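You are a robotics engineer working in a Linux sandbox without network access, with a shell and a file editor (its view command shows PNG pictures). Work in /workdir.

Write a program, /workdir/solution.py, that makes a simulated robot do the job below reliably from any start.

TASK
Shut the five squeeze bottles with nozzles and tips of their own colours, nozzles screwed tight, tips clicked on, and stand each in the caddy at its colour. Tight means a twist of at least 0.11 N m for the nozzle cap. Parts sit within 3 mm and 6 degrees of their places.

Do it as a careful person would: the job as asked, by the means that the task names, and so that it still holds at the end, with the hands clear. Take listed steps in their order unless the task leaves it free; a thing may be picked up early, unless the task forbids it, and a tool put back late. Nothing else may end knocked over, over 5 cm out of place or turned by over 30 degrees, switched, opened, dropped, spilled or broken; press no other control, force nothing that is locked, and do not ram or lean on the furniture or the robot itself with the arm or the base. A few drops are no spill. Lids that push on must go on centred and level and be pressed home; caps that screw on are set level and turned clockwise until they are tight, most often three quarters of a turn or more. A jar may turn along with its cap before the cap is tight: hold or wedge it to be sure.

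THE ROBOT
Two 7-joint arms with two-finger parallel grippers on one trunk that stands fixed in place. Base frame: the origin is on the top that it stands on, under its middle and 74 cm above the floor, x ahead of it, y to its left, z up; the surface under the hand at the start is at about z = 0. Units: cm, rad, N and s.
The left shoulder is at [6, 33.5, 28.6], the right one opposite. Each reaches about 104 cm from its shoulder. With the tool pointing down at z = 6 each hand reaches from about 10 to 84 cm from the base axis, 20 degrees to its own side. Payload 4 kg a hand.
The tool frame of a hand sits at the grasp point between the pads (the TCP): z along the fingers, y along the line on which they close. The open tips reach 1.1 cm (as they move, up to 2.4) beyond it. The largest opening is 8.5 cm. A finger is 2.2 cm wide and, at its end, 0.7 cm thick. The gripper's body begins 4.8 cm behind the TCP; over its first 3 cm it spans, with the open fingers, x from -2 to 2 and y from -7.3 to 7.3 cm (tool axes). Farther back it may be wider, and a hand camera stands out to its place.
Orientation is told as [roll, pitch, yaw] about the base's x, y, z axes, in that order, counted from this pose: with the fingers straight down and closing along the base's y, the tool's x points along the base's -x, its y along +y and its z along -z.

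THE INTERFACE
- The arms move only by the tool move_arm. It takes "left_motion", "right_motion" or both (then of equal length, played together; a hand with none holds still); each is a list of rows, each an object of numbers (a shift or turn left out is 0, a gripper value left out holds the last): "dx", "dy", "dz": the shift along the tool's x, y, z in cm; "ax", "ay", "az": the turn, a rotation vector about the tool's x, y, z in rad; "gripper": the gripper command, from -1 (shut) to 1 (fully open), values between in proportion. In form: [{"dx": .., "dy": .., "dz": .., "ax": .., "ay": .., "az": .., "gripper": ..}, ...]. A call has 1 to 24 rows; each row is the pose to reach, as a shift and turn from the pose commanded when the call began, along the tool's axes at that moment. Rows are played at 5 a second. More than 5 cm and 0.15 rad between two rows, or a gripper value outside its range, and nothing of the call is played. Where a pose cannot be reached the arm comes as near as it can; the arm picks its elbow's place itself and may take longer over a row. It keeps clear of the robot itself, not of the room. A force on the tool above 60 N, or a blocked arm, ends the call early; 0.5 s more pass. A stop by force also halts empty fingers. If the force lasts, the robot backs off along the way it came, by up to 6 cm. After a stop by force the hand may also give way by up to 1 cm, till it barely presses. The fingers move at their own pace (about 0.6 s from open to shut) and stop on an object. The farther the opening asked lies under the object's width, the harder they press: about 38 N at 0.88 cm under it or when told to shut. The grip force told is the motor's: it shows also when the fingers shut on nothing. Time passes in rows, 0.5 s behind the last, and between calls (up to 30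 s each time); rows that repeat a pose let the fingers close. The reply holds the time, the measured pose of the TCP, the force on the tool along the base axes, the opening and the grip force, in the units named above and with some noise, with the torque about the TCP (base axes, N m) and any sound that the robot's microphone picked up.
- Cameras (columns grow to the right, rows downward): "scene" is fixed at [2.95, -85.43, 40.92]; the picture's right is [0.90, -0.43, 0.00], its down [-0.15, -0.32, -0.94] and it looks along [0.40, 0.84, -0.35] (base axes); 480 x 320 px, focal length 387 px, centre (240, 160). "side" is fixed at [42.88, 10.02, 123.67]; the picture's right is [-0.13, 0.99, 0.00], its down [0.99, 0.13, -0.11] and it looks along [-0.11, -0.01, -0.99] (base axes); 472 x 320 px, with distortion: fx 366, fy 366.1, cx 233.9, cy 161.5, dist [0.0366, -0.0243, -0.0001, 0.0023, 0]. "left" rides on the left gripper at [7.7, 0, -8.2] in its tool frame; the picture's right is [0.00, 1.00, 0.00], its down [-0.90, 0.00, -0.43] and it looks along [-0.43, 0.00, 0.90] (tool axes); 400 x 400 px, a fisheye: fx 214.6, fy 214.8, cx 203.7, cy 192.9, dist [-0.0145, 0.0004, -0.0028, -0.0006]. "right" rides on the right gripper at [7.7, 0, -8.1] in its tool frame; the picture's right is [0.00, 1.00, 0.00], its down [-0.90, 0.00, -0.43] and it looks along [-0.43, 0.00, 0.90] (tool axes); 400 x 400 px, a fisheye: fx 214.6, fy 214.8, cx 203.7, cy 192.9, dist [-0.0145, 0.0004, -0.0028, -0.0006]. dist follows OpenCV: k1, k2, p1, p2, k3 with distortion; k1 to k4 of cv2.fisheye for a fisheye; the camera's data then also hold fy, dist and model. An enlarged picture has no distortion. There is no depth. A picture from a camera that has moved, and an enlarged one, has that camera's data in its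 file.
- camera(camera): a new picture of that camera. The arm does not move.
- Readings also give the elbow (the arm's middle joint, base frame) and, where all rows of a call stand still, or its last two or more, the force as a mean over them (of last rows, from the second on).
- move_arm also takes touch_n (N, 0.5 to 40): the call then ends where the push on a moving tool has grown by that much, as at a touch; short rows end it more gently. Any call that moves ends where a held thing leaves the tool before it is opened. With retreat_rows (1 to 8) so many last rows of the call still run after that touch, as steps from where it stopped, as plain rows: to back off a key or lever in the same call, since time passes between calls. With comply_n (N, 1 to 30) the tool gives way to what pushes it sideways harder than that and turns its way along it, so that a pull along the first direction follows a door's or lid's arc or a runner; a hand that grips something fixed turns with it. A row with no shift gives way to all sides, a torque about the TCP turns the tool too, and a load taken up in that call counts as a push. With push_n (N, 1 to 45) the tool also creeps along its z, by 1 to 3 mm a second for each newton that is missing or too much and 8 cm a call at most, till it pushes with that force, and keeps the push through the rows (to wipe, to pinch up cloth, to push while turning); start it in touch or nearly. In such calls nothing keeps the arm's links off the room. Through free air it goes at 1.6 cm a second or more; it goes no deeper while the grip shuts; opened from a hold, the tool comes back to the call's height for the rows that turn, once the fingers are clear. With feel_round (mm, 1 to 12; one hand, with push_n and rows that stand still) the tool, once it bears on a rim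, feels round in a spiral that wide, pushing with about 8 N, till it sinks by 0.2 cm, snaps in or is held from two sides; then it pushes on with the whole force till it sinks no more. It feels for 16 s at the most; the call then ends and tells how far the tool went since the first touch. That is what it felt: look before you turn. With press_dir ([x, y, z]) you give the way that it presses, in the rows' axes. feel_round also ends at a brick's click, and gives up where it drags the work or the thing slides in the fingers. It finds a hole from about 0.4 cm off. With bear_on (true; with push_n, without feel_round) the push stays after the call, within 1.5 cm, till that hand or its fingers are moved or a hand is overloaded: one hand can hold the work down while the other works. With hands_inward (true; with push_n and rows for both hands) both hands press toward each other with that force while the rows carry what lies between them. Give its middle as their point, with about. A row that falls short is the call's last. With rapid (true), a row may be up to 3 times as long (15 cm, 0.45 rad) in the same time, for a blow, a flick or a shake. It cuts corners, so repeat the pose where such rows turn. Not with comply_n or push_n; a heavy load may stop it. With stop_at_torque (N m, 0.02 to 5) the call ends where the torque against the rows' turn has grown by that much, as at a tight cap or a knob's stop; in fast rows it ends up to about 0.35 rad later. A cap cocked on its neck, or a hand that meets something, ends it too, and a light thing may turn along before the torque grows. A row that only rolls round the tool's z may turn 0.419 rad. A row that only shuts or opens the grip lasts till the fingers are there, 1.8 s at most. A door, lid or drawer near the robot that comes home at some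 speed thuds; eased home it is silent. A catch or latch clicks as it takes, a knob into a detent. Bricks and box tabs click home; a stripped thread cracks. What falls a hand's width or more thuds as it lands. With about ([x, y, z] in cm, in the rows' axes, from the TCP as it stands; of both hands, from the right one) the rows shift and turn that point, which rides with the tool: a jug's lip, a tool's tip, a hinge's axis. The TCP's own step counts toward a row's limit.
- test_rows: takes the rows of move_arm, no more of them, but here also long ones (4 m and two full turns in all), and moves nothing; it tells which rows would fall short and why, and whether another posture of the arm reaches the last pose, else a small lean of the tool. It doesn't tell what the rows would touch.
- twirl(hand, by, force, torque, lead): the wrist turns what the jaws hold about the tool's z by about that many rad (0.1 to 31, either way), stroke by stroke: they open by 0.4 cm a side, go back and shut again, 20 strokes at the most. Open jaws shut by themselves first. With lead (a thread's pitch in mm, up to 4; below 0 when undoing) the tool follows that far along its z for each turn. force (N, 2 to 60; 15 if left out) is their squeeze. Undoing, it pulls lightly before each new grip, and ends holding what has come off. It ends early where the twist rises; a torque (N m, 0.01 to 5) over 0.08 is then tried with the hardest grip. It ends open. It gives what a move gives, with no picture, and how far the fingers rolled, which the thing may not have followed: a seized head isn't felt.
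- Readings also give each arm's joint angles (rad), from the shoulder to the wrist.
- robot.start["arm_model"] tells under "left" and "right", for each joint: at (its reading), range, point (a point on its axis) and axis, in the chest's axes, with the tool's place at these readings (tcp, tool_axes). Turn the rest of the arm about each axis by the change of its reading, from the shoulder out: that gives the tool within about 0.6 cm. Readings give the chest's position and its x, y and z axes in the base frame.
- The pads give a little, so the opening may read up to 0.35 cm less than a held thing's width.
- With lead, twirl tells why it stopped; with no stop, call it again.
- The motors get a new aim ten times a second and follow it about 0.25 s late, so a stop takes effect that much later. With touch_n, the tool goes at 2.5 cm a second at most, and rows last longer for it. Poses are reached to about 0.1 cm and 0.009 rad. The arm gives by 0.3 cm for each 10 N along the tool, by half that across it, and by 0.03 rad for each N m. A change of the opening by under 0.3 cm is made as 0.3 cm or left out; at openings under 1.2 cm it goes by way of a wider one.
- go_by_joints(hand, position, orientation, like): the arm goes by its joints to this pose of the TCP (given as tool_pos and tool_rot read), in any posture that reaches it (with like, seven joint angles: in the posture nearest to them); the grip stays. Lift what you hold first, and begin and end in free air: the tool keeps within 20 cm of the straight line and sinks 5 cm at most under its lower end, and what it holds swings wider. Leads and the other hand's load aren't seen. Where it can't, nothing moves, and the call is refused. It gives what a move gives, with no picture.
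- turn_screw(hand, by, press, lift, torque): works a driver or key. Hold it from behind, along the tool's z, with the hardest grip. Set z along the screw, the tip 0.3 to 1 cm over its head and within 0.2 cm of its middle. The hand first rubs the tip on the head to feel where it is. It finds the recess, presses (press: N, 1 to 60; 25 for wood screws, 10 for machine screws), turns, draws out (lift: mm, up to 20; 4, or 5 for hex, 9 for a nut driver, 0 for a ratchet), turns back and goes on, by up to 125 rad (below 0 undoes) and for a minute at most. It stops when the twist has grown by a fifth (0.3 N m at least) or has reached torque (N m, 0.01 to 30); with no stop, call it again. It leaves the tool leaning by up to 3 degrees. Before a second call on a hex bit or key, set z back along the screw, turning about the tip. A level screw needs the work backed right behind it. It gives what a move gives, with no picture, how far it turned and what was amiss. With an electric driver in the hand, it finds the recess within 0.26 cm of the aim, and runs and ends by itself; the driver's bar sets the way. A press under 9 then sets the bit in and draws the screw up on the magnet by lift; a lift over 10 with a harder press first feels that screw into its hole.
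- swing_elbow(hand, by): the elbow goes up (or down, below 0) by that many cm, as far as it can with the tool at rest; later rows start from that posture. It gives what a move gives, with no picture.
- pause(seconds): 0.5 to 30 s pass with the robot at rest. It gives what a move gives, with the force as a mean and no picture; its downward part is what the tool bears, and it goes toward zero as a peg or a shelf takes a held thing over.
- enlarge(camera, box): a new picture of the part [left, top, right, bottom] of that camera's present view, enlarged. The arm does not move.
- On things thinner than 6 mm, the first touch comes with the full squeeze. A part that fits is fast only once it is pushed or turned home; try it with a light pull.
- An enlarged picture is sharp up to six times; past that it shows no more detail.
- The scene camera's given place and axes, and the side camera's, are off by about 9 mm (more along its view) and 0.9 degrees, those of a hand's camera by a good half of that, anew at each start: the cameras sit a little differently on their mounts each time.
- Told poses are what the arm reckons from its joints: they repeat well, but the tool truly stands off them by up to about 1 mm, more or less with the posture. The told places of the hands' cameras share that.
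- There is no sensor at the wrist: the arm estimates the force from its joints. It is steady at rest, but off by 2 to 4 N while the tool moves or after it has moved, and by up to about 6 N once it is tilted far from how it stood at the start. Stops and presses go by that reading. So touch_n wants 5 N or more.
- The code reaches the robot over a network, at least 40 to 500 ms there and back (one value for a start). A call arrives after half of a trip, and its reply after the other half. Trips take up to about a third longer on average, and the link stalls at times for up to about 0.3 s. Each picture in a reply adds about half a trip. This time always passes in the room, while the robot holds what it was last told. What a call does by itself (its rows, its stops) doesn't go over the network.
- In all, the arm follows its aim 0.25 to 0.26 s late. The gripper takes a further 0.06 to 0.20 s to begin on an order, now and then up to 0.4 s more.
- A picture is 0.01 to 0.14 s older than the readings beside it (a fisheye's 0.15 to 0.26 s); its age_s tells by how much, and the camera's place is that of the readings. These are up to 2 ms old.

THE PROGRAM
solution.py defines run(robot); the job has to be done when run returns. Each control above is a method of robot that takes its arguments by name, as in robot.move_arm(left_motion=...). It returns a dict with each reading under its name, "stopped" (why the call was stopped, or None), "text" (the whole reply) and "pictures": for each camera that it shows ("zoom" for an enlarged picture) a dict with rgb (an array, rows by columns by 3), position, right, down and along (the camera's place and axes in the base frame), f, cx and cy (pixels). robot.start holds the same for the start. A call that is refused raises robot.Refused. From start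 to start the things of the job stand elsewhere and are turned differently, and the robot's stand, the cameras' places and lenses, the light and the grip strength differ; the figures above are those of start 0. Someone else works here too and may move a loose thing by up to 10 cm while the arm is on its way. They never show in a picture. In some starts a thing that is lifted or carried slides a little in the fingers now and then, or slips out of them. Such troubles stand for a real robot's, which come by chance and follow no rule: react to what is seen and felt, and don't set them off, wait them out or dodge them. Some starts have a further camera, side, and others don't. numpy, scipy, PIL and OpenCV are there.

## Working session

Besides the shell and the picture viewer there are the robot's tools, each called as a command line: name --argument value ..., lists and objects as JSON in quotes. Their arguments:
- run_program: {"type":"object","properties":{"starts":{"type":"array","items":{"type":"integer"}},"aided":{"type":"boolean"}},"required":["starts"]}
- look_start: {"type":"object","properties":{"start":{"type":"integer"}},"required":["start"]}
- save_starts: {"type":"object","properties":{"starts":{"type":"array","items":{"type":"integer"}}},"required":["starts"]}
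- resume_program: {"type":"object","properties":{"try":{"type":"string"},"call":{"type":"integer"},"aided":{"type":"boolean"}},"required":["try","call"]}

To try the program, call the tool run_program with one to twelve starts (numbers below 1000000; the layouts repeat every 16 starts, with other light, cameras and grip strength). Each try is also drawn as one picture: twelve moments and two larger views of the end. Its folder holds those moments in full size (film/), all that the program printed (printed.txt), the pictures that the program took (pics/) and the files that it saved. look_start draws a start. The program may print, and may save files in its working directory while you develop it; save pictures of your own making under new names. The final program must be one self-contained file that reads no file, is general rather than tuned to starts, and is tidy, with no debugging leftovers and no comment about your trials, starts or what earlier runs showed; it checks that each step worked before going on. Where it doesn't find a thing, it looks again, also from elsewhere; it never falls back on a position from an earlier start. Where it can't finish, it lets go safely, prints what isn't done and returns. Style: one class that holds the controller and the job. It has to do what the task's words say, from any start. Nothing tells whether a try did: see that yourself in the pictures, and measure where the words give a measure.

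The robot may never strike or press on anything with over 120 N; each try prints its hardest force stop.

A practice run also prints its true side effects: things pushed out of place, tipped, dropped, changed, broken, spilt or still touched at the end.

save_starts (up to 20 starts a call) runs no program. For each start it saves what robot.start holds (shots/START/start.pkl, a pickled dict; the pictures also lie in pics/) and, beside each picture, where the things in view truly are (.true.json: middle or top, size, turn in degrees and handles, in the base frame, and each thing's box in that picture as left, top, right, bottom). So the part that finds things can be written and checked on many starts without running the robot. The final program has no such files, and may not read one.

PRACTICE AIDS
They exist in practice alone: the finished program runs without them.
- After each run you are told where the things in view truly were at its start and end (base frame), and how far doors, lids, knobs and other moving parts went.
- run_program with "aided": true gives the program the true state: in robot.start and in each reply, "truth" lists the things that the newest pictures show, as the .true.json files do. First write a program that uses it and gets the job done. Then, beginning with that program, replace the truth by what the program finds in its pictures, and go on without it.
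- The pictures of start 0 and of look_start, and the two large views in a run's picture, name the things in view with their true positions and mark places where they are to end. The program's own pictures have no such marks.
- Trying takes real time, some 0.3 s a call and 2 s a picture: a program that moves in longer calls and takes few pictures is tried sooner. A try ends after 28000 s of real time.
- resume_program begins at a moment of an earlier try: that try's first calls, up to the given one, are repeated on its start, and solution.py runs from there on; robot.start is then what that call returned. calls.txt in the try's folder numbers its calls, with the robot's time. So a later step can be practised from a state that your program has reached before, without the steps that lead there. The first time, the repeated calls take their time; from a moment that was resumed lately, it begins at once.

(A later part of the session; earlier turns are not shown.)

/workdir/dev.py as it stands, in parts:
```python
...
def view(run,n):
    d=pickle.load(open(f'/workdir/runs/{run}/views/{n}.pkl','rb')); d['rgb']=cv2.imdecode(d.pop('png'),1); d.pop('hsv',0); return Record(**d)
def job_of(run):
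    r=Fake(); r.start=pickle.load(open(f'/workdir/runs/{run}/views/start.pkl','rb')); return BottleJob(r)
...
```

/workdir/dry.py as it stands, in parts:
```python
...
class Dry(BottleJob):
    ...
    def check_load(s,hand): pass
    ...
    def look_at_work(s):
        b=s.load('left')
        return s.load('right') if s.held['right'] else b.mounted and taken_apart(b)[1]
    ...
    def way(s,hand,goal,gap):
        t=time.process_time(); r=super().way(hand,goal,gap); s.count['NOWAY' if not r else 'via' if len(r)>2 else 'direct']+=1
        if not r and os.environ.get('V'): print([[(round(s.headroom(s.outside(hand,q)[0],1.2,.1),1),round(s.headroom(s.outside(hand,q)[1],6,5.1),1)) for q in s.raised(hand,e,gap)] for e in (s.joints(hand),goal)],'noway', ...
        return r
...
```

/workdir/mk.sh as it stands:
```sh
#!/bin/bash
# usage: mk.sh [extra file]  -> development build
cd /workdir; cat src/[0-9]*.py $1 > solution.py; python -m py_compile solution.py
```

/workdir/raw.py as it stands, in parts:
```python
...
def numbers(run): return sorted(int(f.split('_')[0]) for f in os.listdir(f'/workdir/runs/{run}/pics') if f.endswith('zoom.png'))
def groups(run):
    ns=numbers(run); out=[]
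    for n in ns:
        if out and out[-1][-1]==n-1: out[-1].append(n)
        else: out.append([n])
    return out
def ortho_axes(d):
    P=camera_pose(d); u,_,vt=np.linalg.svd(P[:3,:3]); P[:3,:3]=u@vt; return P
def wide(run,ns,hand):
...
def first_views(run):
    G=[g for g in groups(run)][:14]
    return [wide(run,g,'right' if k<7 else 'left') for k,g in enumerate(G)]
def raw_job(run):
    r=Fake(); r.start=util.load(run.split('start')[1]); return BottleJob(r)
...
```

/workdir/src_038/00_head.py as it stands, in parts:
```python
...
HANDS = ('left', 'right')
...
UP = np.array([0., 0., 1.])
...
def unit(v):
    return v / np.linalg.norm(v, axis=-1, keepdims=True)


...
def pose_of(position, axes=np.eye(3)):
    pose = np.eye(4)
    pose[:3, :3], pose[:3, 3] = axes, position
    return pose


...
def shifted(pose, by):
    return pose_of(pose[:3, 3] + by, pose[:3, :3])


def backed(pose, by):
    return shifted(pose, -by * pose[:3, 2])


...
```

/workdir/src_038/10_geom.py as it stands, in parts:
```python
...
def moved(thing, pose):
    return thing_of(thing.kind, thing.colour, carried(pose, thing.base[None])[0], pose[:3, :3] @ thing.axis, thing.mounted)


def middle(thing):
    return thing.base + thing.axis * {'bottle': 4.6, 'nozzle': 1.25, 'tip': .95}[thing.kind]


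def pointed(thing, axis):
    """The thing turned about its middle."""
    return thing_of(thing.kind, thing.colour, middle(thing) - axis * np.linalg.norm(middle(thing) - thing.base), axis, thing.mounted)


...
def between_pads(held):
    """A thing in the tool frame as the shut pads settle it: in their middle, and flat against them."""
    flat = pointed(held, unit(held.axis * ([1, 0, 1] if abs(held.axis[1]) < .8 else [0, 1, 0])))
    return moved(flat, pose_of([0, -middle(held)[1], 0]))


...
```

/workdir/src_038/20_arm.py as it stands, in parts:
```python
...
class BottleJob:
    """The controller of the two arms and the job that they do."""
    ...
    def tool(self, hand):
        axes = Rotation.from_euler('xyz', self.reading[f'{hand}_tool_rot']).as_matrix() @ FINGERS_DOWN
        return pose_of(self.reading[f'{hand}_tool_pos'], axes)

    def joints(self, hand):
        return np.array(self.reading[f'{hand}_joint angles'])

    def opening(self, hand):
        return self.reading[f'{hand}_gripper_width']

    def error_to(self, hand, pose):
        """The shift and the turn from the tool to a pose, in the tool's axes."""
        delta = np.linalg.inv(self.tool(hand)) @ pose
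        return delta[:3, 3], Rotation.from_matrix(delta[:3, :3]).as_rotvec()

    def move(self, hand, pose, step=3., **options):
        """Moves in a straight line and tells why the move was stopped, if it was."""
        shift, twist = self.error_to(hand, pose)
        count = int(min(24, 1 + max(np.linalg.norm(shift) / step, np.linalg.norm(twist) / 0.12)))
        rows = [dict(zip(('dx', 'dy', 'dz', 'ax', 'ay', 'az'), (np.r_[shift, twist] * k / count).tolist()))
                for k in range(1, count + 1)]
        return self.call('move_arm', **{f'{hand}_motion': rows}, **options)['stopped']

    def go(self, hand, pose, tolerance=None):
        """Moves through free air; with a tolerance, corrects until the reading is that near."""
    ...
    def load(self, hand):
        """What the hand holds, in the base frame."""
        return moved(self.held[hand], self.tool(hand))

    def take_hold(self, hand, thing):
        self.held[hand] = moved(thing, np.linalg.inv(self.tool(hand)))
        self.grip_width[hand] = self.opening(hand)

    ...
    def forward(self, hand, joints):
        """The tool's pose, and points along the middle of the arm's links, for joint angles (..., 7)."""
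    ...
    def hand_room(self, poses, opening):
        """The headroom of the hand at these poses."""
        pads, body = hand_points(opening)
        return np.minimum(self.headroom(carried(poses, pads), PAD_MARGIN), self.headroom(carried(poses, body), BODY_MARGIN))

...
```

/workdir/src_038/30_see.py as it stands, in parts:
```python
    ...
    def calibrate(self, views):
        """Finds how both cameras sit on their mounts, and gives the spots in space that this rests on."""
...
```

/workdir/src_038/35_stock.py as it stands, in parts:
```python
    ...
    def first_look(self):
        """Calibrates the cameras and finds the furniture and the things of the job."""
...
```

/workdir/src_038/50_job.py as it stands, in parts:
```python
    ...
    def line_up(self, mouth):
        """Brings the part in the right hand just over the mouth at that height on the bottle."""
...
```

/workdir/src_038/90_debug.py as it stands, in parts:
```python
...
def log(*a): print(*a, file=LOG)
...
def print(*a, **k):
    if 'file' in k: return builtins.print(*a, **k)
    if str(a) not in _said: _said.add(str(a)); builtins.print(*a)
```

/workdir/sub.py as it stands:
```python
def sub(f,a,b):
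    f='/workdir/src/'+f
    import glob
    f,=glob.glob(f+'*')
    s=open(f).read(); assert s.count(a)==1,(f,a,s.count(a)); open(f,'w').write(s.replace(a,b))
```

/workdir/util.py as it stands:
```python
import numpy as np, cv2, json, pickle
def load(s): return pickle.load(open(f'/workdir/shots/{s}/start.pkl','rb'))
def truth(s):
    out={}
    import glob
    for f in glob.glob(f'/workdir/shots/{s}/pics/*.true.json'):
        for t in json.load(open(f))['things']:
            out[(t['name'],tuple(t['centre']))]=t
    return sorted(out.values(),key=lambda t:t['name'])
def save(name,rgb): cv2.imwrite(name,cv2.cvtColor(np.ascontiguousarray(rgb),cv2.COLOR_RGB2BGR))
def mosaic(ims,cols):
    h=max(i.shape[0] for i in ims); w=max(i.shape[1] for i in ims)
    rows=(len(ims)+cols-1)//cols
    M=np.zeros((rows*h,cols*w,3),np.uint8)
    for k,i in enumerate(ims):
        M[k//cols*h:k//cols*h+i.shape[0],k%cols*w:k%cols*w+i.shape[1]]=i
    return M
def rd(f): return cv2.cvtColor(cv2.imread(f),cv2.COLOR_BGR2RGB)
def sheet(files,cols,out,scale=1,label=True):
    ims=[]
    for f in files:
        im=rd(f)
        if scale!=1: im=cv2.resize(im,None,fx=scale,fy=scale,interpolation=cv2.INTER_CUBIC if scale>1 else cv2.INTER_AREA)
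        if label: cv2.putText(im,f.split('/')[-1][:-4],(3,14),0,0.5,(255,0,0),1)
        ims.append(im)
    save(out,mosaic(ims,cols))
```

run_program --starts '[3006,3073,3040,3069,3081,3044,3085,3064,3056,3031,3077,3082]' --aided true

```text
start 3006: the program ran to its end; ended at 130 s after 103 calls; force stops 0; side effects: none; picture: runs/046_start3006/film.png
truly, at the start (base frame, cm): bottle caddy middle [37.1, 8.1, 2.1], turned -85.0 degrees; squeeze bottle middle [38.4, 44.4, 6.4], turned -88.0 degrees; squeeze bottle middle [12.4, 50.9, 5.5], turned 139.0 degrees; squeeze bottle middle [35.7, 36.2, 6.4], turned -103.0 degrees; squeeze bottle middle [21.7, 32.4, 6.4], turned -165.0 degrees; squeeze bottle middle [25.0, 44.8, 6.4], turned -62.0 degrees; nozzle cap middle [22.7, -14.6, 1.4], turned 102.0 degrees; tip cap middle [50.0, -26.2, 0.7], turned 53.0 degrees; nozzle cap middle [24.8, -39.6, 1.4], turned 126.0 degrees; tip cap middle [46.1, -28.8, 1.6], turned -35.0 degrees; nozzle cap middle [33.8, -17.4, 2.3], turned -11.0 degrees; tip cap middle [31.0, -10.0, 1.6], turned 174.0 degrees; nozzle cap middle [28.9, 2.6, 1.4], turned 55.0 degrees; tip cap middle [43.3, -10.5, 1.6], turned 19.0 degrees; nozzle cap middle [28.3, -31.8, 2.3], turned -134.0 degrees; tip cap middle [27.7, 21.2, 0.7], turned -178.0 degrees
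truly, at the end (base frame, cm): bottle caddy middle [37.1, 8.1, 2.1], turned -85.0 degrees; squeeze bottle middle [38.4, 44.4, 6.4], turned -88.0 degrees; squeeze bottle middle [12.4, 50.9, 5.5], turned 139.0 degrees; squeeze bottle middle [35.7, 36.2, 6.4], turned -103.0 degrees; squeeze bottle middle [21.7, 32.4, 6.4], turned -165.0 degrees; squeeze bottle middle [25.0, 44.8, 6.4], turned -62.0 degrees; nozzle cap middle [22.7, -14.6, 1.4], turned 102.0 degrees; tip cap middle [50.0, -26.2, 0.7], turned 53.0 degrees; nozzle cap middle [24.8, -39.6, 1.4], turned 126.0 degrees; tip cap middle [46.1, -28.8, 1.6], turned -35.0 degrees; nozzle cap middle [33.8, -17.4, 2.3], turned -11.0 degrees; tip cap middle [31.0, -10.0, 1.6], turned 174.0 degrees; nozzle cap middle [28.9, 2.6, 1.4], turned 55.0 degrees; tip cap middle [43.3, -10.5, 1.6], turned 19.0 degrees; nozzle cap middle [28.3, -31.8, 2.3], turned -134.0 degrees; tip cap middle [27.7, 21.2, 0.7], turned -178.0 degrees
clock 128 calls 103 cpu 28

start 3073: the program ran to its end; ended at 282 s after 214 calls; force stops 0; side effects: none; picture: runs/046_start3073/film.png
truly, at the start (base frame, cm): bottle caddy middle [37.1, 7.6, 2.1], turned -95.0 degrees; squeeze bottle middle [40.5, 43.6, 6.4], turned -69.0 degrees; squeeze bottle middle [28.0, 61.5, 2.1], turned 4.0 degrees; squeeze bottle middle [39.3, 35.9, 6.4], turned 101.0 degrees; squeeze bottle middle [26.5, 29.2, 6.4], turned -160.0 degrees; squeeze bottle middle [16.0, 33.3, 5.5], turned -29.0 degrees; nozzle cap middle [33.6, -28.8, 2.3], turned -119.0 degrees; tip cap middle [52.2, -21.9, 0.7], turned -20.0 degrees; nozzle cap middle [51.4, -30.8, 1.4], turned 67.0 degrees; tip cap middle [23.2, -38.7, 0.7], turned -86.0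 degrees; nozzle cap middle [41.3, -23.4, 2.3], turned -1.0 degrees; tip cap middle [43.7, -39.2, 0.7], turned -61.0 degrees; nozzle cap middle [20.7, 15.9, 1.4], turned -133.0 degrees; tip cap middle [19.8, -1.0, 0.7], turned 4.0 degrees; nozzle cap middle [29.3, -30.2, 2.3], turned -24.0 degrees; tip cap middle [21.5, -11.8, 0.6], turned -170.0 degrees
truly, at the end (base frame, cm): bottle caddy middle [37.1, 7.6, 2.1], turned -95.0 degrees; squeeze bottle middle [40.5, 43.6, 6.4], turned -69.0 degrees; squeeze bottle middle [28.0, 61.5, 2.1], turned 4.0 degrees; squeeze bottle middle [39.3, 35.9, 6.4], turned 101.0 degrees; squeeze bottle middle [26.5, 29.2, 6.4], turned -160.0 degrees; squeeze bottle middle [16.0, 33.3, 5.5], turned -29.0 degrees; nozzle cap middle [33.6, -28.8, 2.3], turned -119.0 degrees; tip cap middle [52.2, -21.9, 0.7], turned -20.0 degrees; nozzle cap middle [51.4, -30.8, 1.4], turned 67.0 degrees; tip cap middle [23.2, -38.7, 0.7], turned -86.0 degrees; nozzle cap middle [41.3, -23.4, 2.3], turned -1.0 degrees; tip cap middle [43.7, -39.2, 0.7], turned -61.0 degrees; nozzle cap middle [20.7, 15.9, 1.4], turned -133.0 degrees; tip cap middle [19.8, -1.0, 0.7], turned 4.0 degrees; nozzle cap middle [29.3, -30.2, 2.3], turned -24.0 degrees; tip cap middle [21.5, -11.8, 0.6], turned -170.0 degrees
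clock 281 calls 214 cpu 64

start 3040: the program ran to its end; ended at 108 s after 103 calls; force stops 0; side effects: none; picture: runs/046_start3040/film.png
truly, at the start (base frame, cm): bottle caddy middle [37.5, 9.9, 2.1], turned -85.0 degrees; squeeze bottle middle [40.8, 45.3, 6.4], turned 97.0 degrees; squeeze bottle middle [19.3, 63.0, 2.1], turned 59.0 degrees; squeeze bottle middle [40.6, 37.6, 6.4], turned 74.0 degrees; squeeze bottle middle [18.9, 24.1, 5.5], turned 79.0 degrees; squeeze bottle middle [29.8, 40.0, 6.4], turned -105.0 degrees; nozzle cap middle [45.6, -21.9, 2.3], turned 100.0 degrees; tip cap middle [42.0, -6.7, 0.6], turned 109.0 degrees; nozzle cap middle [35.1, -41.2, 1.4], turned -33.0 degrees; tip cap middle [46.5, 0.3, 0.7], turned -171.0 degrees; nozzle cap middle [39.8, -15.9, 2.3], turned 134.0 degrees; tip cap middle [25.8, -41.2, 0.7], turned -6.0 degrees; nozzle cap middle [43.5, -38.1, 1.4], turned -82.0 degrees; tip cap middle [56.4, -15.7, 0.7], turned -36.0 degrees; nozzle cap middle [27.9, 4.2, 1.4], turned -110.0 degrees; tip cap middle [56.0, -24.0, 0.7], turned 5.0 degrees
truly, at the end (base frame, cm): bottle caddy middle [37.5, 9.9, 2.1], turned -85.0 degrees; squeeze bottle middle [40.8, 45.3, 6.4], turned 97.0 degrees; squeeze bottle middle [19.3, 63.0, 2.1], turned 59.0 degrees; squeeze bottle middle [40.6, 37.6, 6.4], turned 74.0 degrees; squeeze bottle middle [18.9, 24.1, 5.5], turned 79.0 degrees; squeeze bottle middle [29.8, 40.0, 6.4], turned -105.0 degrees; nozzle cap middle [45.6, -21.9, 2.3], turned 100.0 degrees; tip cap middle [42.0, -6.7, 0.6], turned 109.0 degrees; nozzle cap middle [35.1, -41.2, 1.4], turned -33.0 degrees; tip cap middle [46.5, 0.3, 0.7], turned -171.0 degrees; nozzle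 cap middle [39.8, -15.9, 2.3], turned 134.0 degrees; tip cap middle [25.8, -41.2, 0.7], turned -6.0 degrees; nozzle cap middle [43.5, -38.1, 1.4], turned -82.0 degrees; tip cap middle [56.4, -15.7, 0.7], turned -36.0 degrees; nozzle cap middle [27.9, 4.2, 1.4], turned -110.0 degrees; tip cap middle [56.0, -24.0, 0.7], turned 5.0 degrees
clock 107 calls 103 cpu 26

start 3069: the program ran to its end; ended at 107 s after 102 calls; force stops 0; side effects: none; picture: runs/046_start3069/film.png
truly, at the start (base frame, cm): bottle caddy middle [35.8, 9.0, 2.1], turned -90.0 degrees; squeeze bottle middle [36.3, 41.7, 6.4], turned 80.0 degrees; squeeze bottle middle [15.2, 56.2, 2.1], turned 87.0 degrees; squeeze bottle middle [36.4, 34.9, 6.4], turned -160.0 degrees; squeeze bottle middle [16.4, 29.7, 5.5], turned 21.0 degrees; squeeze bottle middle [24.1, 38.4, 6.4], turned 100.0 degrees; nozzle cap middle [43.4, -3.0, 1.4], turned -8.0 degrees; tip cap middle [24.7, 1.2, 0.7], turned -25.0 degrees; nozzle cap middle [50.4, -15.1, 1.4], turned 75.0 degrees; tip cap middle [24.3, -19.1, 1.6], turned 108.0 degrees; nozzle cap middle [30.2, -23.2, 2.3], turned -107.0 degrees; tip cap middle [25.1, -3.9, 0.7], turned -17.0 degrees; nozzle cap middle [33.6, -39.2, 1.4], turned -163.0 degrees; tip cap middle [48.8, -5.9, 0.7], turned -12.0 degrees; nozzle cap middle [42.4, -37.7, 1.4], turned -141.0 degrees; tip cap middle [23.6, 21.5, 0.7], turned -169.0 degrees
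truly, at the end (base frame, cm): bottle caddy middle [35.8, 9.0, 2.1], turned -90.0 degrees; squeeze bottle middle [36.3, 41.7, 6.4], turned 80.0 degrees; squeeze bottle middle [15.2, 56.2, 2.1], turned 87.0 degrees; squeeze bottle middle [36.4, 34.9, 6.4], turned -160.0 degrees; squeeze bottle middle [16.4, 29.7, 5.5], turned 21.0 degrees; squeeze bottle middle [24.1, 38.4, 6.4], turned 100.0 degrees; nozzle cap middle [43.4, -3.0, 1.4], turned -8.0 degrees; tip cap middle [24.7, 1.2, 0.7], turned -25.0 degrees; nozzle cap middle [50.4, -15.1, 1.4], turned 75.0 degrees; tip cap middle [24.3, -19.1, 1.6], turned 108.0 degrees; nozzle cap middle [30.2, -23.2, 2.3], turned -107.0 degrees; tip cap middle [25.1, -3.9, 0.7], turned -17.0 degrees; nozzle cap middle [33.6, -39.2, 1.4], turned -163.0 degrees; tip cap middle [48.8, -5.9, 0.7], turned -12.0 degrees; nozzle cap middle [42.4, -37.7, 1.4], turned -141.0 degrees; tip cap middle [23.6, 21.5, 0.7], turned -169.0 degrees
clock 106 calls 102 cpu 26

start 3081: the program ran to its end; ended at 119 s after 105 calls; force stops 0; side effects: none; picture: runs/046_start3081/film.png
truly, at the start (base frame, cm): bottle caddy middle [30.8, 14.0, 2.1], turned -90.0 degrees; squeeze bottle middle [33.1, 49.4, 6.4], turned -144.0 degrees; squeeze bottle middle [3.3, 42.5, 5.5], turned 46.0 degrees; squeeze bottle middle [32.1, 42.9, 6.4], turned 178.0 degrees; squeeze bottle middle [21.5, 24.2, 5.5], turned 12.0 degrees; squeeze bottle middle [24.8, 45.0, 6.4], turned -105.0 degrees; nozzle cap middle [42.3, 1.4, 1.4], turned -7.0 degrees; tip cap middle [38.0, -1.7, 0.6], turned 45.0 degrees; nozzle cap middle [40.8, -24.6, 2.3], turned -123.0 degrees; tip cap middle [37.8, -11.3, 1.6], turned 174.0 degrees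; nozzle cap middle [27.4, -17.7, 2.3], turned 72.0 degrees; tip cap middle [58.8, -9.0, 0.7], turned -92.0 degrees; nozzle cap middle [35.9, -26.4, 2.3], turned 29.0 degrees; tip cap middle [38.8, -36.2, 0.7], turned -34.0 degrees; nozzle cap middle [16.0, 1.2, 1.4], turned -48.0 degrees; tip cap middle [38.6, 7.8, 0.7], turned 167.0 degrees
truly, at the end (base frame, cm): bottle caddy middle [30.8, 14.0, 2.1], turned -90.0 degrees; squeeze bottle middle [33.1, 49.4, 6.4], turned -144.0 degrees; squeeze bottle middle [3.3, 42.5, 5.5], turned 46.0 degrees; squeeze bottle middle [32.1, 42.9, 6.4], turned 178.0 degrees; squeeze bottle middle [21.5, 24.2, 5.5], turned 12.0 degrees; squeeze bottle middle [24.8, 45.0, 6.4], turned -105.0 degrees; nozzle cap middle [42.3, 1.4, 1.4], turned -7.0 degrees; tip cap middle [38.0, -1.7, 0.6], turned 45.0 degrees; nozzle cap middle [40.8, -24.6, 2.3], turned -123.0 degrees; tip cap middle [37.8, -11.3, 1.6], turned 174.0 degrees; nozzle cap middle [27.4, -17.7, 2.3], turned 72.0 degrees; tip cap middle [58.8, -9.0, 0.7], turned -92.0 degrees; nozzle cap middle [35.9, -26.4, 2.3], turned 29.0 degrees; tip cap middle [38.8, -36.2, 0.7], turned -34.0 degrees; nozzle cap middle [16.0, 1.2, 1.4], turned -48.0 degrees; tip cap middle [38.6, 7.8, 0.7], turned 167.0 degrees
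clock 119 calls 105 cpu 25

start 3044: the program ran to its end; ended at 163 s after 106 calls; force stops 0; side effects: none; picture: runs/046_start3044/film.png
truly, at the start (base frame, cm): bottle caddy middle [30.7, 3.8, 2.1], turned 179.0 degrees; squeeze bottle middle [39.3, 35.3, 6.4], turned 29.0 degrees; squeeze bottle middle [26.8, 43.2, 6.4], turned 14.0 degrees; squeeze bottle middle [30.7, 28.5, 6.4], turned 81.0 degrees; squeeze bottle middle [21.4, 13.2, 3.5], turned 124.0 degrees; squeeze bottle middle [18.4, 42.6, 2.1], turned 83.0 degrees; nozzle cap middle [45.1, -30.0, 2.3], turned 162.0 degrees; tip cap middle [42.7, -49.4, 0.7], turned -104.0 degrees; nozzle cap middle [28.5, -17.0, 1.4], turned 0.0 degrees; tip cap middle [12.7, -16.8, 0.7], turned 100.0 degrees; nozzle cap middle [33.7, -32.1, 2.3], turned 64.0 degrees; tip cap middle [35.5, -40.2, 1.6], turned 158.0 degrees; nozzle cap middle [18.9, -6.9, 1.4], turned 26.0 degrees; tip cap middle [13.5, -42.7, 0.7], turned 70.0 degrees; nozzle cap middle [52.0, -31.5, 1.4], turned 90.0 degrees; tip cap middle [50.9, -39.9, 0.6], turned 21.0 degrees
truly, at the end (base frame, cm): bottle caddy middle [30.7, 3.8, 2.1], turned 179.0 degrees; squeeze bottle middle [39.3, 35.3, 6.4], turned 29.0 degrees; squeeze bottle middle [26.8, 43.2, 6.4], turned 14.0 degrees; squeeze bottle middle [30.7, 28.5, 6.4], turned 81.0 degrees; squeeze bottle middle [21.4, 13.2, 3.5], turned 124.0 degrees; squeeze bottle middle [18.4, 42.6, 2.1], turned 83.0 degrees; nozzle cap middle [45.1, -30.0, 2.3], turned 162.0 degrees; tip cap middle [42.7, -49.4, 0.7], turned -104.0 degrees; nozzle cap middle [28.5, -17.0, 1.4], turned 0.0 degrees; tip cap middle [12.7, -16.8, 0.7], turned 100.0 degrees; nozzle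 cap middle [33.7, -32.1, 2.3], turned 64.0 degrees; tip cap middle [35.5, -40.2, 1.6], turned 158.0 degrees; nozzle cap middle [18.9, -6.9, 1.4], turned 26.0 degrees; tip cap middle [13.5, -42.7, 0.7], turned 70.0 degrees; nozzle cap middle [52.0, -31.5, 1.4], turned 90.0 degrees; tip cap middle [50.9, -39.9, 0.6], turned 21.0 degrees
clock 160 calls 106 cpu 26

start 3085: the program ran to its end; ended at 108 s after 102 calls; force stops 0; side effects: none; picture: runs/046_start3085/film.png
truly, at the start (base frame, cm): bottle caddy middle [35.8, 9.0, 2.1], turned -90.0 degrees; squeeze bottle middle [36.3, 41.7, 6.4], turned 79.0 degrees; squeeze bottle middle [15.2, 56.2, 2.1], turned 87.0 degrees; squeeze bottle middle [36.4, 34.9, 6.4], turned -160.0 degrees; squeeze bottle middle [16.4, 29.7, 5.5], turned 21.0 degrees; squeeze bottle middle [24.1, 38.4, 6.4], turned 100.0 degrees; nozzle cap middle [43.4, -3.0, 1.4], turned -8.0 degrees; tip cap middle [24.7, 1.2, 0.7], turned -25.0 degrees; nozzle cap middle [50.4, -15.2, 1.4], turned 75.0 degrees; tip cap middle [24.3, -19.1, 1.6], turned 108.0 degrees; nozzle cap middle [30.2, -23.2, 2.3], turned -107.0 degrees; tip cap middle [25.1, -3.9, 0.7], turned -17.0 degrees; nozzle cap middle [33.5, -39.2, 1.4], turned -163.0 degrees; tip cap middle [48.8, -5.9, 0.7], turned -12.0 degrees; nozzle cap middle [42.3, -37.7, 1.4], turned -141.0 degrees; tip cap middle [23.6, 21.5, 0.7], turned -169.0 degrees
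truly, at the end (base frame, cm): bottle caddy middle [35.8, 9.0, 2.1], turned -90.0 degrees; squeeze bottle middle [36.3, 41.7, 6.4], turned 79.0 degrees; squeeze bottle middle [15.2, 56.2, 2.1], turned 87.0 degrees; squeeze bottle middle [36.4, 34.9, 6.4], turned -160.0 degrees; squeeze bottle middle [16.4, 29.7, 5.5], turned 21.0 degrees; squeeze bottle middle [24.1, 38.4, 6.4], turned 100.0 degrees; nozzle cap middle [43.4, -3.0, 1.4], turned -8.0 degrees; tip cap middle [24.7, 1.2, 0.7], turned -25.0 degrees; nozzle cap middle [50.4, -15.2, 1.4], turned 75.0 degrees; tip cap middle [24.3, -19.1, 1.6], turned 108.0 degrees; nozzle cap middle [30.2, -23.2, 2.3], turned -107.0 degrees; tip cap middle [25.1, -3.9, 0.7], turned -17.0 degrees; nozzle cap middle [33.5, -39.2, 1.4], turned -163.0 degrees; tip cap middle [48.8, -5.9, 0.7], turned -12.0 degrees; nozzle cap middle [42.3, -37.7, 1.4], turned -141.0 degrees; tip cap middle [23.6, 21.5, 0.7], turned -169.0 degrees
clock 108 calls 102 cpu 25

start 3064: the program ran to its end; ended at 116 s after 105 calls; force stops 0; side effects: none; picture: runs/046_start3064/film.png
truly, at the start (base frame, cm): bottle caddy middle [37.7, -11.1, 2.1], turned 89.0 degrees; squeeze bottle middle [39.8, 24.3, 6.4], turned -70.0 degrees; squeeze bottle middle [14.4, 28.5, 5.5], turned 172.0 degrees; squeeze bottle middle [40.2, 17.1, 6.4], turned 31.0 degrees; squeeze bottle middle [33.8, 13.9, 6.4], turned 84.0 degrees; squeeze bottle middle [27.0, 18.8, 6.4], turned 172.0 degrees; nozzle cap middle [52.5, -38.6, 1.4], turned 82.0 degrees; tip cap middle [16.4, -49.8, 0.7], turned 54.0 degrees; nozzle cap middle [21.4, -37.4, 1.4], turned 51.0 degrees; tip cap middle [37.8, -65.7, 0.7], turned -146.0 degrees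; nozzle cap middle [34.9, -45.9, 2.3], turned 61.0 degrees; tip cap middle [30.1, -25.2, 0.7], turned -147.0 degrees; nozzle cap middle [42.3, -42.8, 2.3], turned -176.0 degrees; tip cap middle [47.6, -23.4, 0.7], turned -27.0 degrees; nozzle cap middle [28.7, -63.4, 1.1], turned 98.0 degrees; tip cap middle [26.4, -49.9, 1.6], turned -22.0 degrees
truly, at the end (base frame, cm): bottle caddy middle [37.7, -11.1, 2.1], turned 89.0 degrees; squeeze bottle middle [39.8, 24.3, 6.4], turned -70.0 degrees; squeeze bottle middle [14.4, 28.5, 5.5], turned 172.0 degrees; squeeze bottle middle [40.2, 17.1, 6.4], turned 31.0 degrees; squeeze bottle middle [33.8, 13.9, 6.4], turned 84.0 degrees; squeeze bottle middle [27.0, 18.8, 6.4], turned 172.0 degrees; nozzle cap middle [52.5, -38.6, 1.4], turned 82.0 degrees; tip cap middle [16.4, -49.8, 0.7], turned 54.0 degrees; nozzle cap middle [21.4, -37.4, 1.4], turned 51.0 degrees; tip cap middle [37.8, -65.7, 0.7], turned -146.0 degrees; nozzle cap middle [34.9, -45.9, 2.3], turned 61.0 degrees; tip cap middle [30.1, -25.2, 0.7], turned -147.0 degrees; nozzle cap middle [42.3, -42.8, 2.3], turned -176.0 degrees; tip cap middle [47.6, -23.4, 0.7], turned -27.0 degrees; nozzle cap middle [28.7, -63.4, 1.1], turned 98.0 degrees; tip cap middle [26.4, -49.9, 1.6], turned -22.0 degrees
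clock 116 calls 105 cpu 29

start 3056: the program ran to its end; ended at 102 s after 103 calls; force stops 0; side effects: none; picture: runs/046_start3056/film.png
truly, at the start (base frame, cm): bottle caddy middle [37.5, 9.9, 2.1], turned -85.0 degrees; squeeze bottle middle [40.8, 45.3, 6.4], turned 97.0 degrees; squeeze bottle middle [19.3, 63.0, 2.1], turned 59.0 degrees; squeeze bottle middle [40.6, 37.6, 6.4], turned 74.0 degrees; squeeze bottle middle [18.9, 24.1, 5.5], turned 79.0 degrees; squeeze bottle middle [29.8, 40.0, 6.4], turned -105.0 degrees; nozzle cap middle [45.6, -21.9, 2.3], turned 100.0 degrees; tip cap middle [42.0, -6.7, 0.6], turned 109.0 degrees; nozzle cap middle [35.1, -41.2, 1.4], turned -33.0 degrees; tip cap middle [46.5, 0.3, 0.7], turned -171.0 degrees; nozzle cap middle [39.8, -15.9, 2.3], turned 134.0 degrees; tip cap middle [25.8, -41.2, 0.7], turned -6.0 degrees; nozzle cap middle [43.5, -38.1, 1.4], turned -82.0 degrees; tip cap middle [56.4, -15.7, 0.7], turned -36.0 degrees; nozzle cap middle [27.9, 4.2, 1.4], turned -110.0 degrees; tip cap middle [56.0, -24.0, 0.7], turned 5.0 degrees
truly, at the end (base frame, cm): bottle caddy middle [37.5, 9.9, 2.1], turned -85.0 degrees; squeeze bottle middle [40.8, 45.3, 6.4], turned 97.0 degrees; squeeze bottle middle [19.3, 63.0, 2.1], turned 59.0 degrees; squeeze bottle middle [40.6, 37.6, 6.4], turned 74.0 degrees; squeeze bottle middle [18.9, 24.1, 5.5], turned 79.0 degrees; squeeze bottle middle [29.8, 40.0, 6.4], turned -105.0 degrees; nozzle cap middle [45.6, -21.9, 2.3], turned 100.0 degrees; tip cap middle [42.0, -6.7, 0.6], turned 109.0 degrees; nozzle cap middle [35.1, -41.2, 1.4], turned -33.0 degrees; tip cap middle [46.5, 0.3, 0.7], turned -171.0 degrees; nozzle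 cap middle [39.8, -15.9, 2.3], turned 134.0 degrees; tip cap middle [25.8, -41.2, 0.7], turned -6.0 degrees; nozzle cap middle [43.5, -38.1, 1.4], turned -82.0 degrees; tip cap middle [56.4, -15.7, 0.7], turned -36.0 degrees; nozzle cap middle [27.9, 4.2, 1.4], turned -110.0 degrees; tip cap middle [56.0, -24.0, 0.7], turned 5.0 degrees
clock 101 calls 103 cpu 24

start 3031: the program ran to its end; ended at 122 s after 106 calls; force stops 0; side effects: none; picture: runs/046_start3031/film.png
truly, at the start (base frame, cm): bottle caddy middle [38.3, -1.8, 2.1], turned 109.0 degrees; squeeze bottle middle [38.7, 36.0, 6.4], turned -72.0 degrees; squeeze bottle middle [14.0, 39.7, 2.1], turned 86.0 degrees; squeeze bottle middle [38.4, 27.4, 6.4], turned -87.0 degrees; squeeze bottle middle [14.3, 2.7, 5.5], turned -23.0 degrees; squeeze bottle middle [28.6, 32.0, 6.4], turned -107.0 degrees; nozzle cap middle [26.2, -48.6, 1.4], turned 102.0 degrees; tip cap middle [41.6, -28.6, 1.5], turned 153.0 degrees; nozzle cap middle [49.7, -41.4, 1.4], turned -73.0 degrees; tip cap middle [37.9, -44.3, 1.5], turned 128.0 degrees; nozzle cap middle [34.3, -32.0, 2.3], turned 108.0 degrees; tip cap middle [50.6, -26.1, 0.6], turned 25.0 degrees; nozzle cap middle [33.6, -40.2, 2.3], turned 159.0 degrees; tip cap middle [17.2, -38.4, 0.7], turned -72.0 degrees; nozzle cap middle [20.8, -43.4, 1.4], turned -120.0 degrees; tip cap middle [30.6, -30.8, 1.5], turned 15.0 degrees
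truly, at the end (base frame, cm): bottle caddy middle [38.3, -1.8, 2.1], turned 109.0 degrees; squeeze bottle middle [38.7, 36.0, 6.4], turned -72.0 degrees; squeeze bottle middle [14.0, 39.7, 2.1], turned 86.0 degrees; squeeze bottle middle [38.4, 27.4, 6.4], turned -87.0 degrees; squeeze bottle middle [14.3, 2.7, 5.5], turned -23.0 degrees; squeeze bottle middle [28.6, 32.0, 6.4], turned -107.0 degrees; nozzle cap middle [26.2, -48.6, 1.4], turned 102.0 degrees; tip cap middle [41.6, -28.6, 1.5], turned 153.0 degrees; nozzle cap middle [49.7, -41.4, 1.4], turned -73.0 degrees; tip cap middle [37.9, -44.3, 1.5], turned 128.0 degrees; nozzle cap middle [34.3, -32.0, 2.3], turned 108.0 degrees; tip cap middle [50.6, -26.1, 0.6], turned 25.0 degrees; nozzle cap middle [33.6, -40.2, 2.3], turned 159.0 degrees; tip cap middle [17.2, -38.4, 0.7], turned -72.0 degrees; nozzle cap middle [20.8, -43.4, 1.4], turned -120.0 degrees; tip cap middle [30.6, -30.8, 1.5], turned 15.0 degrees
clock 121 calls 106 cpu 26

start 3077: the program ran to its end; ended at 129 s after 106 calls; force stops 0; side effects: none; picture: runs/046_start3077/film.png
truly, at the start (base frame, cm): bottle caddy middle [26.6, -5.2, 2.1], turned 5.0 degrees; squeeze bottle middle [33.2, 30.1, 6.4], turned -76.0 degrees; squeeze bottle middle [18.8, 34.3, 6.4], turned 112.0 degrees; squeeze bottle middle [31.9, 22.7, 6.4], turned -101.0 degrees; squeeze bottle middle [30.6, 7.0, 5.5], turned -56.0 degrees; squeeze bottle middle [22.8, 26.9, 6.4], turned -111.0 degrees; nozzle cap middle [28.6, -15.9, 1.4], turned -153.0 degrees; tip cap middle [14.2, -14.2, 0.7], turned 72.0 degrees; nozzle cap middle [41.6, -39.5, 2.3], turned -22.0 degrees; tip cap middle [41.3, -34.0, 1.6], turned 18.0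 degrees; nozzle cap middle [28.1, -40.3, 2.3], turned 104.0 degrees; tip cap middle [18.7, -43.9, 1.6], turned 90.0 degrees; nozzle cap middle [36.2, -30.8, 2.3], turned -36.0 degrees; tip cap middle [19.6, -33.7, 1.6], turned 96.0 degrees; nozzle cap middle [38.8, -52.6, 1.4], turned -160.0 degrees; tip cap middle [26.6, -45.5, 1.6], turned -23.0 degrees
truly, at the end (base frame, cm): bottle caddy middle [26.6, -5.2, 2.1], turned 5.0 degrees; squeeze bottle middle [33.2, 30.1, 6.4], turned -76.0 degrees; squeeze bottle middle [18.8, 34.3, 6.4], turned 112.0 degrees; squeeze bottle middle [31.9, 22.7, 6.4], turned -101.0 degrees; squeeze bottle middle [30.6, 7.0, 5.5], turned -56.0 degrees; squeeze bottle middle [22.8, 26.9, 6.4], turned -111.0 degrees; nozzle cap middle [28.6, -15.9, 1.4], turned -153.0 degrees; tip cap middle [14.2, -14.2, 0.7], turned 72.0 degrees; nozzle cap middle [41.6, -39.5, 2.3], turned -22.0 degrees; tip cap middle [41.3, -34.0, 1.6], turned 18.0 degrees; nozzle cap middle [28.1, -40.3, 2.3], turned 104.0 degrees; tip cap middle [18.7, -43.9, 1.6], turned 90.0 degrees; nozzle cap middle [36.2, -30.8, 2.3], turned -36.0 degrees; tip cap middle [19.6, -33.7, 1.6], turned 96.0 degrees; nozzle cap middle [38.8, -52.6, 1.4], turned -160.0 degrees; tip cap middle [26.6, -45.5, 1.6], turned -23.0 degrees
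clock 129 calls 106 cpu 25

start 3082: the program ran to its end; ended at 99 s after 102 calls; force stops 0; side effects: none; picture: runs/046_start3082/film.png
truly, at the start (base frame, cm): bottle caddy middle [37.6, 14.5, 2.1], turned 82.0 degrees; squeeze bottle middle [36.6, 47.4, 6.4], turned 19.0 degrees; squeeze bottle middle [29.8, 66.5, 2.1], turned -3.0 degrees; squeeze bottle middle [36.2, 40.1, 6.4], turned 1.0 degrees; squeeze bottle middle [25.0, 32.8, 6.4], turned -142.0 degrees; squeeze bottle middle [23.0, 43.6, 6.4], turned -160.0 degrees; nozzle cap middle [27.5, -34.1, 1.4], turned -86.0 degrees; tip cap middle [55.8, -10.1, 0.7], turned 162.0 degrees; nozzle cap middle [28.4, -16.4, 2.3], turned 171.0 degrees; tip cap middle [34.9, -4.4, 1.6], turned 104.0 degrees; nozzle cap middle [35.2, -20.7, 2.3], turned 154.0 degrees; tip cap middle [42.5, -6.7, 1.6], turned 111.0 degrees; nozzle cap middle [36.7, -28.9, 2.3], turned -135.0 degrees; tip cap middle [17.6, -10.4, 0.7], turned -61.0 degrees; nozzle cap middle [47.9, -16.4, 2.3], turned 48.0 degrees; tip cap middle [17.8, 7.3, 0.7], turned 67.0 degrees
truly, at the end (base frame, cm): bottle caddy middle [37.6, 14.5, 2.1], turned 82.0 degrees; squeeze bottle middle [36.6, 47.4, 6.4], turned 19.0 degrees; squeeze bottle middle [29.8, 66.5, 2.1], turned -3.0 degrees; squeeze bottle middle [36.2, 40.1, 6.4], turned 1.0 degrees; squeeze bottle middle [25.0, 32.8, 6.4], turned -142.0 degrees; squeeze bottle middle [23.0, 43.6, 6.4], turned -160.0 degrees; nozzle cap middle [27.5, -34.1, 1.4], turned -86.0 degrees; tip cap middle [55.8, -10.1, 0.7], turned 162.0 degrees; nozzle cap middle [28.4, -16.4, 2.3], turned 171.0 degrees; tip cap middle [34.9, -4.4, 1.6], turned 104.0 degrees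; nozzle cap middle [35.2, -20.7, 2.3], turned 154.0 degrees; tip cap middle [42.5, -6.7, 1.6], turned 111.0 degrees; nozzle cap middle [36.7, -28.9, 2.3], turned -135.0 degrees; tip cap middle [17.6, -10.4, 0.7], turned -61.0 degrees; nozzle cap middle [47.9, -16.4, 2.3], turned 48.0 degrees; tip cap middle [17.8, 7.3, 0.7], turned 67.0 degrees
clock 99 calls 102 cpu 29
```

```bash
cd /workdir; python - <<'EOF'
import re
s=open('raw.py').read()
a=s.index('def groups'); b=s.index('def ortho_axes')
s=s[:a]+'''def groups(run):
    ns=numbers(run); out=[]; k=0
    C=[json.load(open(f'/workdir/runs/{run}/pics/{n:03d}_zoom.json')) for n in ns]
    while k<len(ns):
        tile=k+3<len(ns) and all(np.abs(np.subtract(C[k+i]['position'],C[k]['position'])).max()<.1 for i in range(4)) and C[k]['cx']>350 or k+3<len(ns) and C[k]['cx']>350 and C[k]['cy']>350
        out.append(ns[k:k+4] if tile else [ns[k]]); k+=len(out[-1])
    return out
'''+s[b:]
s+='''
def any_views(run):
    if run.startswith('038'): return raw_job(run),first_views(run)
    return job_of(run),[view(run,n) for n in range(1,15)]
def any_look(run,change=None,cached=True):
    j,V=any_views(run)
    if change: V=[change(v) for v in V]
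    j.survey=lambda: V
    f=f'/workdir/runs/{run}/cal.pkl'
    if os.path.exists(f) and cached: j.lens_error,P=pickle.load(open(f,'rb'))
    else:
        P=j.calibrate(V)
        if cached: pickle.dump((j.lens_error,P),open(f,'wb'))
    j.calibrate=lambda v: P
    j.first_look(); return j,V
RUNS=[os.path.basename(d) for p in ('033','037','038','046') for d in sorted(glob.glob(f'/workdir/runs/{p}_*'))]
def layout(run): return int(run.split('start')[1])%16
'''
open('raw.py','w').write(s)
EOF
rm -f runs/038_*/cal.pkl; mkdir -p ref; cat > t59.py <<'EOF'
from raw import *
for run in RUNS[int(sys.argv[1])::2]:
    try: j,V=any_look(run)
    except Exception as e: print(run,'EXC',repr(e),flush=True); continue
    pickle.dump((j.things,j.lost,j.caddy,j.lens_error,np.float16(j.furniture)),open(f'ref/{run}.pkl','wb'))
    print(run,layout(run),j.lost,flush=True)
EOF
export OMP_NUM_THREADS=1 OPENBLAS_NUM_THREADS=1; python t59.py 0 > o1 2>&1 & python t59.py 1 > o2 2>&1; wait; cat o1 o2 | grep -v 'set()'; for r in runs/046_*; do echo $r $(grep -cE 'survey' $r/log.txt) $(grep lost $r/log.txt); done
```

```text
Still running in the background as job /tmp/bash_jobs.1000/f069539c1777 (pid 13630).
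```

```bash
cd /workdir; cat > m_stuck.py <<'EOF'
def probe(job):
    r = job.robot
    def tell(tag, x):
        log(tag, 'pos', np.array(x['right_tool_pos']), 'rot', np.array(x['right_tool_rot']), 'q', np.array(x['right_joint angles']), x.get('stopped'))
        log('    ', [l for l in x.get('text', '').split('\n') if not l.startswith(('left_', 'right', 'chest', 'clock'))])
    def test(name, pose):
        sh, tw = job.error_to('right', pose)
        rows = [dict(zip(('dx', 'dy', 'dz', 'ax', 'ay', 'az'), (np.r_[sh, tw] * k / 10).tolist())) for k in range(1, 11)]
        log(name, r.test_rows(right_motion=rows)['text'])
    job.move('right', backed(job.tool('right'), -4)); tell('fwd', job.reading)
    P = job.tool('right')
    for name, pose in (('up10', shifted(P, 10 * UP)), ('up20', shifted(P, 20 * UP)), ('back7', backed(P, 7)), ('in', shifted(P, [-5, 0, 0]))): test(name, pose)
    for k in range(3):
        job.move('right', shifted(P, (4 + 4 * k) * UP)); tell('up', job.reading)
    job.move('right', backed(job.tool('right'), 9)); tell('back', job.reading)
    job.move('right', shifted(job.tool('right'), 10 * UP)); tell('up', job.reading)
def run(robot):
    job = BottleJob.__new__(BottleJob); job.robot = robot; job.reading = robot.start; job.held = dict.fromkeys(HANDS); job.snapped = False; job.last_moment = 0
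    probe(job)
EOF
./mk.sh m_stuck.py
```

```text
(no output)
```

resume_program --try "038_start2005" --call 956

```text
start 2005: the program ran to its end; ended at 1628 s after 10 calls; force stops 0; side effects: none; picture: runs/047_start2005/film.png
truly, at the start (base frame, cm): bottle caddy middle [26.6, -5.1, 2.1], turned 5.0 degrees; squeeze bottle middle [33.2, 30.2, 6.4], turned -76.0 degrees; squeeze bottle middle [18.7, 34.3, 6.4], turned 112.0 degrees; squeeze bottle middle [31.9, 22.7, 6.4], turned -101.0 degrees; squeeze bottle middle [30.6, 7.1, 5.5], turned -56.0 degrees; squeeze bottle middle [22.8, 27.0, 6.4], turned -111.0 degrees; nozzle cap middle [28.6, -15.9, 1.4], turned -153.0 degrees; tip cap middle [14.2, -14.2, 0.7], turned 72.0 degrees; nozzle cap middle [41.6, -39.5, 2.3], turned -22.0 degrees; tip cap middle [41.3, -34.0, 1.6], turned 18.0 degrees; nozzle cap middle [28.1, -40.3, 2.3], turned 104.0 degrees; tip cap middle [18.7, -43.9, 1.6], turned 90.0 degrees; nozzle cap middle [36.2, -30.8, 2.3], turned -36.0 degrees; tip cap middle [19.6, -33.7, 1.6], turned 96.0 degrees; nozzle cap middle [38.8, -52.6, 1.4], turned -160.0 degrees; tip cap middle [26.6, -45.5, 1.6], turned -23.0 degrees
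truly, at the end (base frame, cm): bottle caddy middle [26.6, -5.1, 2.1], turned 5.0 degrees; squeeze bottle middle [33.2, 30.2, 6.4], turned -76.0 degrees; squeeze bottle middle [18.7, 34.3, 6.4], turned 112.0 degrees; squeeze bottle middle [26.5, -4.1, 6.5], turned -139.0 degrees; squeeze bottle middle [32.1, -3.6, 6.5], turned 57.0 degrees; squeeze bottle middle [22.9, -15.6, 2.1], turned -22.0 degrees; nozzle cap middle [19.4, -15.1, 1.4], turned -24.0 degrees; tip cap middle [14.2, -14.2, 0.7], turned 72.0 degrees; nozzle cap middle [41.5, -39.8, 2.3], turned -109.0 degrees; tip cap middle [41.4, -34.3, 1.5], turned -73.0 degrees; nozzle cap middle [26.5, -4.1, 12.7], turned 97.0 degrees; tip cap middle [26.5, -4.1, 14.4], turned -71.0 degrees; nozzle cap middle [32.1, -3.6, 12.7], turned 38.0 degrees; tip cap middle [32.1, -3.6, 14.4], turned 6.0 degrees; nozzle cap middle [20.5, -21.3, 2.1], turned 158.0 degrees; tip cap middle [34.9, -38.4, 1.5], turned 5.0 degrees
```

```bash
cd /workdir; cut -c1-900 $(ls -d runs/*start2005 | tail -1)/log.txt
```

```text
fwd pos [ 13.61 -36.12   2.55] rot [-0.    0.79  0.52] q [ 0.57  0.91  0.38  2.42 -0.13  0.62 -2.69] None
     []
up10 right hand would fall short: row 1, 2, 3, 4, 5, 6, 7, 8, 9, 10 (row 1: the arm would meet the robot's body; short by 0.4 cm and 0.0 rad; no clear posture reaches the last pose from here)
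up20 right hand would fall short: row 1, 2, 3, 4, 5, 6, 7, 8, 9, 10 (row 1: the arm would meet the robot's body; short by 1.4 cm and 0.0 rad; another posture of the arm reaches the last pose)
back7 every row is in reach
in right hand would fall short: row 2, 3, 4, 5, 6, 7, 8, 9, 10 (row 2: the arm would meet the robot's body; short by 0.6 cm and 0.0 rad; no clear posture reaches the last pose from here)
up pos [ 13.61 -36.08   3.2 ] rot [-0.    0.79  0.52] q [ 0.57  0.89  0.4   2.43 -0.12  0.64 -2.69] None
     []
up pos [ 13.61 -36.08   3.18] rot [-0.    0.79  0.52] q [ 0.57  0.89  0.39  2.43 -0.12  0.64 -2.69] None
     []
up pos [ 13.62 -36.08   3.18] rot [-0.    0.79  0.52] q [ 0.57  0.89  0.39  2.43 -0.12  0.64 -2.69] None
     []
back pos [ 19.23 -33.01   9.65] rot [-0.    0.78  0.52] q [ 0.65  0.69  0.46  2.23 -0.05  1.03 -2.76] None
     []
up pos [ 19.22 -32.97  19.61] rot [-0.    0.78  0.52] q [ 0.73  0.42  0.53  2.16  0.05  1.36 -2.81] None
     []
```

```bash
cd /workdir; cat /tmp/bash_jobs.1000/f069539c1777/stdout; python - <<'EOF'
from sub import sub
sub('20','''    def feel(self, hand, pose, step=.3):''','''    def lift(self, hand, pose):
        """Rises to the pose and tells so; where the robot's own body is in the way, backs out along the fingers instead."""
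        try:
            self.go(hand, pose)
        except NoWay:
            if self.hand_room(backed(self.tool(hand), 9), self.opening(hand)) > 0:
                self.go(hand, backed(self.tool(hand), 9))
            return False
        return True

    def feel(self, hand, pose, step=.3):''')
sub('20','''            if np.abs(way[0] - self.joints(hand)).max() > .01:
                self.go(hand, self.forward(hand, way[0])[0])
''','''            if np.abs(way[0] - self.joints(hand)).max() > .01 and not self.lift(hand, self.forward(hand, way[0])[0]):
                return False
''')
sub('40','''        self.go(hand, shifted(self.tool(hand), 4 * UP))
        self.check_load(hand)''','''        self.lift(hand, shifted(self.tool(hand), 4 * UP))
        self.check_load(hand)''')
sub('20','''        self.failures = {h: [] for h in HANDS}  # poses at which a hand has fallen short or missed its grasp
        self.blocked = []                       # places where putting a thing down has failed
''','''        self.blocked = deque(maxlen=3)          # places where putting a thing down has lately failed
        self.failures = {h: deque(maxlen=12) for h in HANDS}    # poses that a hand has lately fallen short of, or missed with
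''')
sub('00','''import warnings
''','''import warnings
from collections import deque
''')
sub('10','''def between_pads(held):
    """A thing in the tool frame as the shut pads settle it: in their middle, and flat against them."""
    flat = pointed(held, unit(held.axis * ([1, 0, 1] if abs(held.axis[1]) < .8 else [0, 1, 0])))
    return moved(flat, pose_of([0, -middle(held)[1], 0]))
''','''def between_pads(held, play=0.):
    """A thing in the tool frame as the shut pads settle it: flat against them, and in their middle but for their play."""
    flat = pointed(held, unit(held.axis * ([1, 0, 1] if abs(held.axis[1]) < .8 else [0, 1, 0])))
    aside = middle(held)[1]
    return moved(flat, pose_of([0, np.clip(aside, -play, play) - aside, 0]))
''')
sub('50','''        for _ in range(3):
            self.line_up(mouth)
''','''        for play in (.08, 0., .3):
            self.line_up(mouth, play)
''')
sub('50','''    def line_up(self, mouth):
        """Brings the part in the right hand just over the mouth at that height on the bottle."""
        for _ in range(4):
            part = self.look_at_work()
            self.take_hold('right', part)
            bottle = self.load('left')
''','''    def line_up(self, mouth, play):
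        """Brings the part in the right hand just over the mouth at that height on the bottle.

        Shadows blur the part's sides, so it counts as lying off the middle of the pads by that play at the most.
        """
        for _ in range(4):
            self.take_hold('right', self.look_at_work())
            self.held['right'] = between_pads(self.held['right'], play)
            bottle, part = self.load('left'), self.load('right')
''')
EOF
grep -n "failures\|blocked" src/*.py dev.py dry.py | cut -c1-170
```

```text
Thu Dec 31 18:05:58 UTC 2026
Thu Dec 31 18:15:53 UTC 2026
038_start2004 4 {('tip', 'pink')}
046_start3073 EXC Setback('the caddy was not found')
runs/046_start3006 1
runs/046_start3031 1
runs/046_start3040 1
runs/046_start3044 1
runs/046_start3056 1
runs/046_start3064 1
runs/046_start3069 1
runs/046_start3073 2
runs/046_start3077 1
runs/046_start3081 1
runs/046_start3082 1
runs/046_start3085 1
src/20_arm.py:38:        self.blocked = deque(maxlen=3)          # places where putting a thing down has lately failed
src/20_arm.py:39:        self.failures = {h: deque(maxlen=12) for h in HANDS}    # poses that a hand has lately fallen short of, or missed with
src/20_arm.py:94:            self.failures[hand].append(pose)
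src/20_arm.py:196:        failed = sum((np.abs(np.array(poses) - pose) < [.35, .35, .35, 2.5]).all((1, 2)).any() for pose in self.failures[hand])
src/20_arm.py:316:        self.failures[hand].append(poses[0])
src/35_stock.py:199:                + 2 * sum(np.linalg.norm(places - place, axis=1) < 7 for place in self.blocked))
src/40_hand.py:134:            self.failures[hand].append(grasp.pose)
src/40_hand.py:202:        self.blocked.append(plan.place)
src/40_hand.py:213:        self.blocked.pop()
dev.py:44:    j=job_of(run); vars(j).update(pickle.load(open(f'/workdir/runs/{run}/views/state{n}.pkl','rb'))); j.failures={h:[] for h in HANDS}; j.redraw(); return j
```

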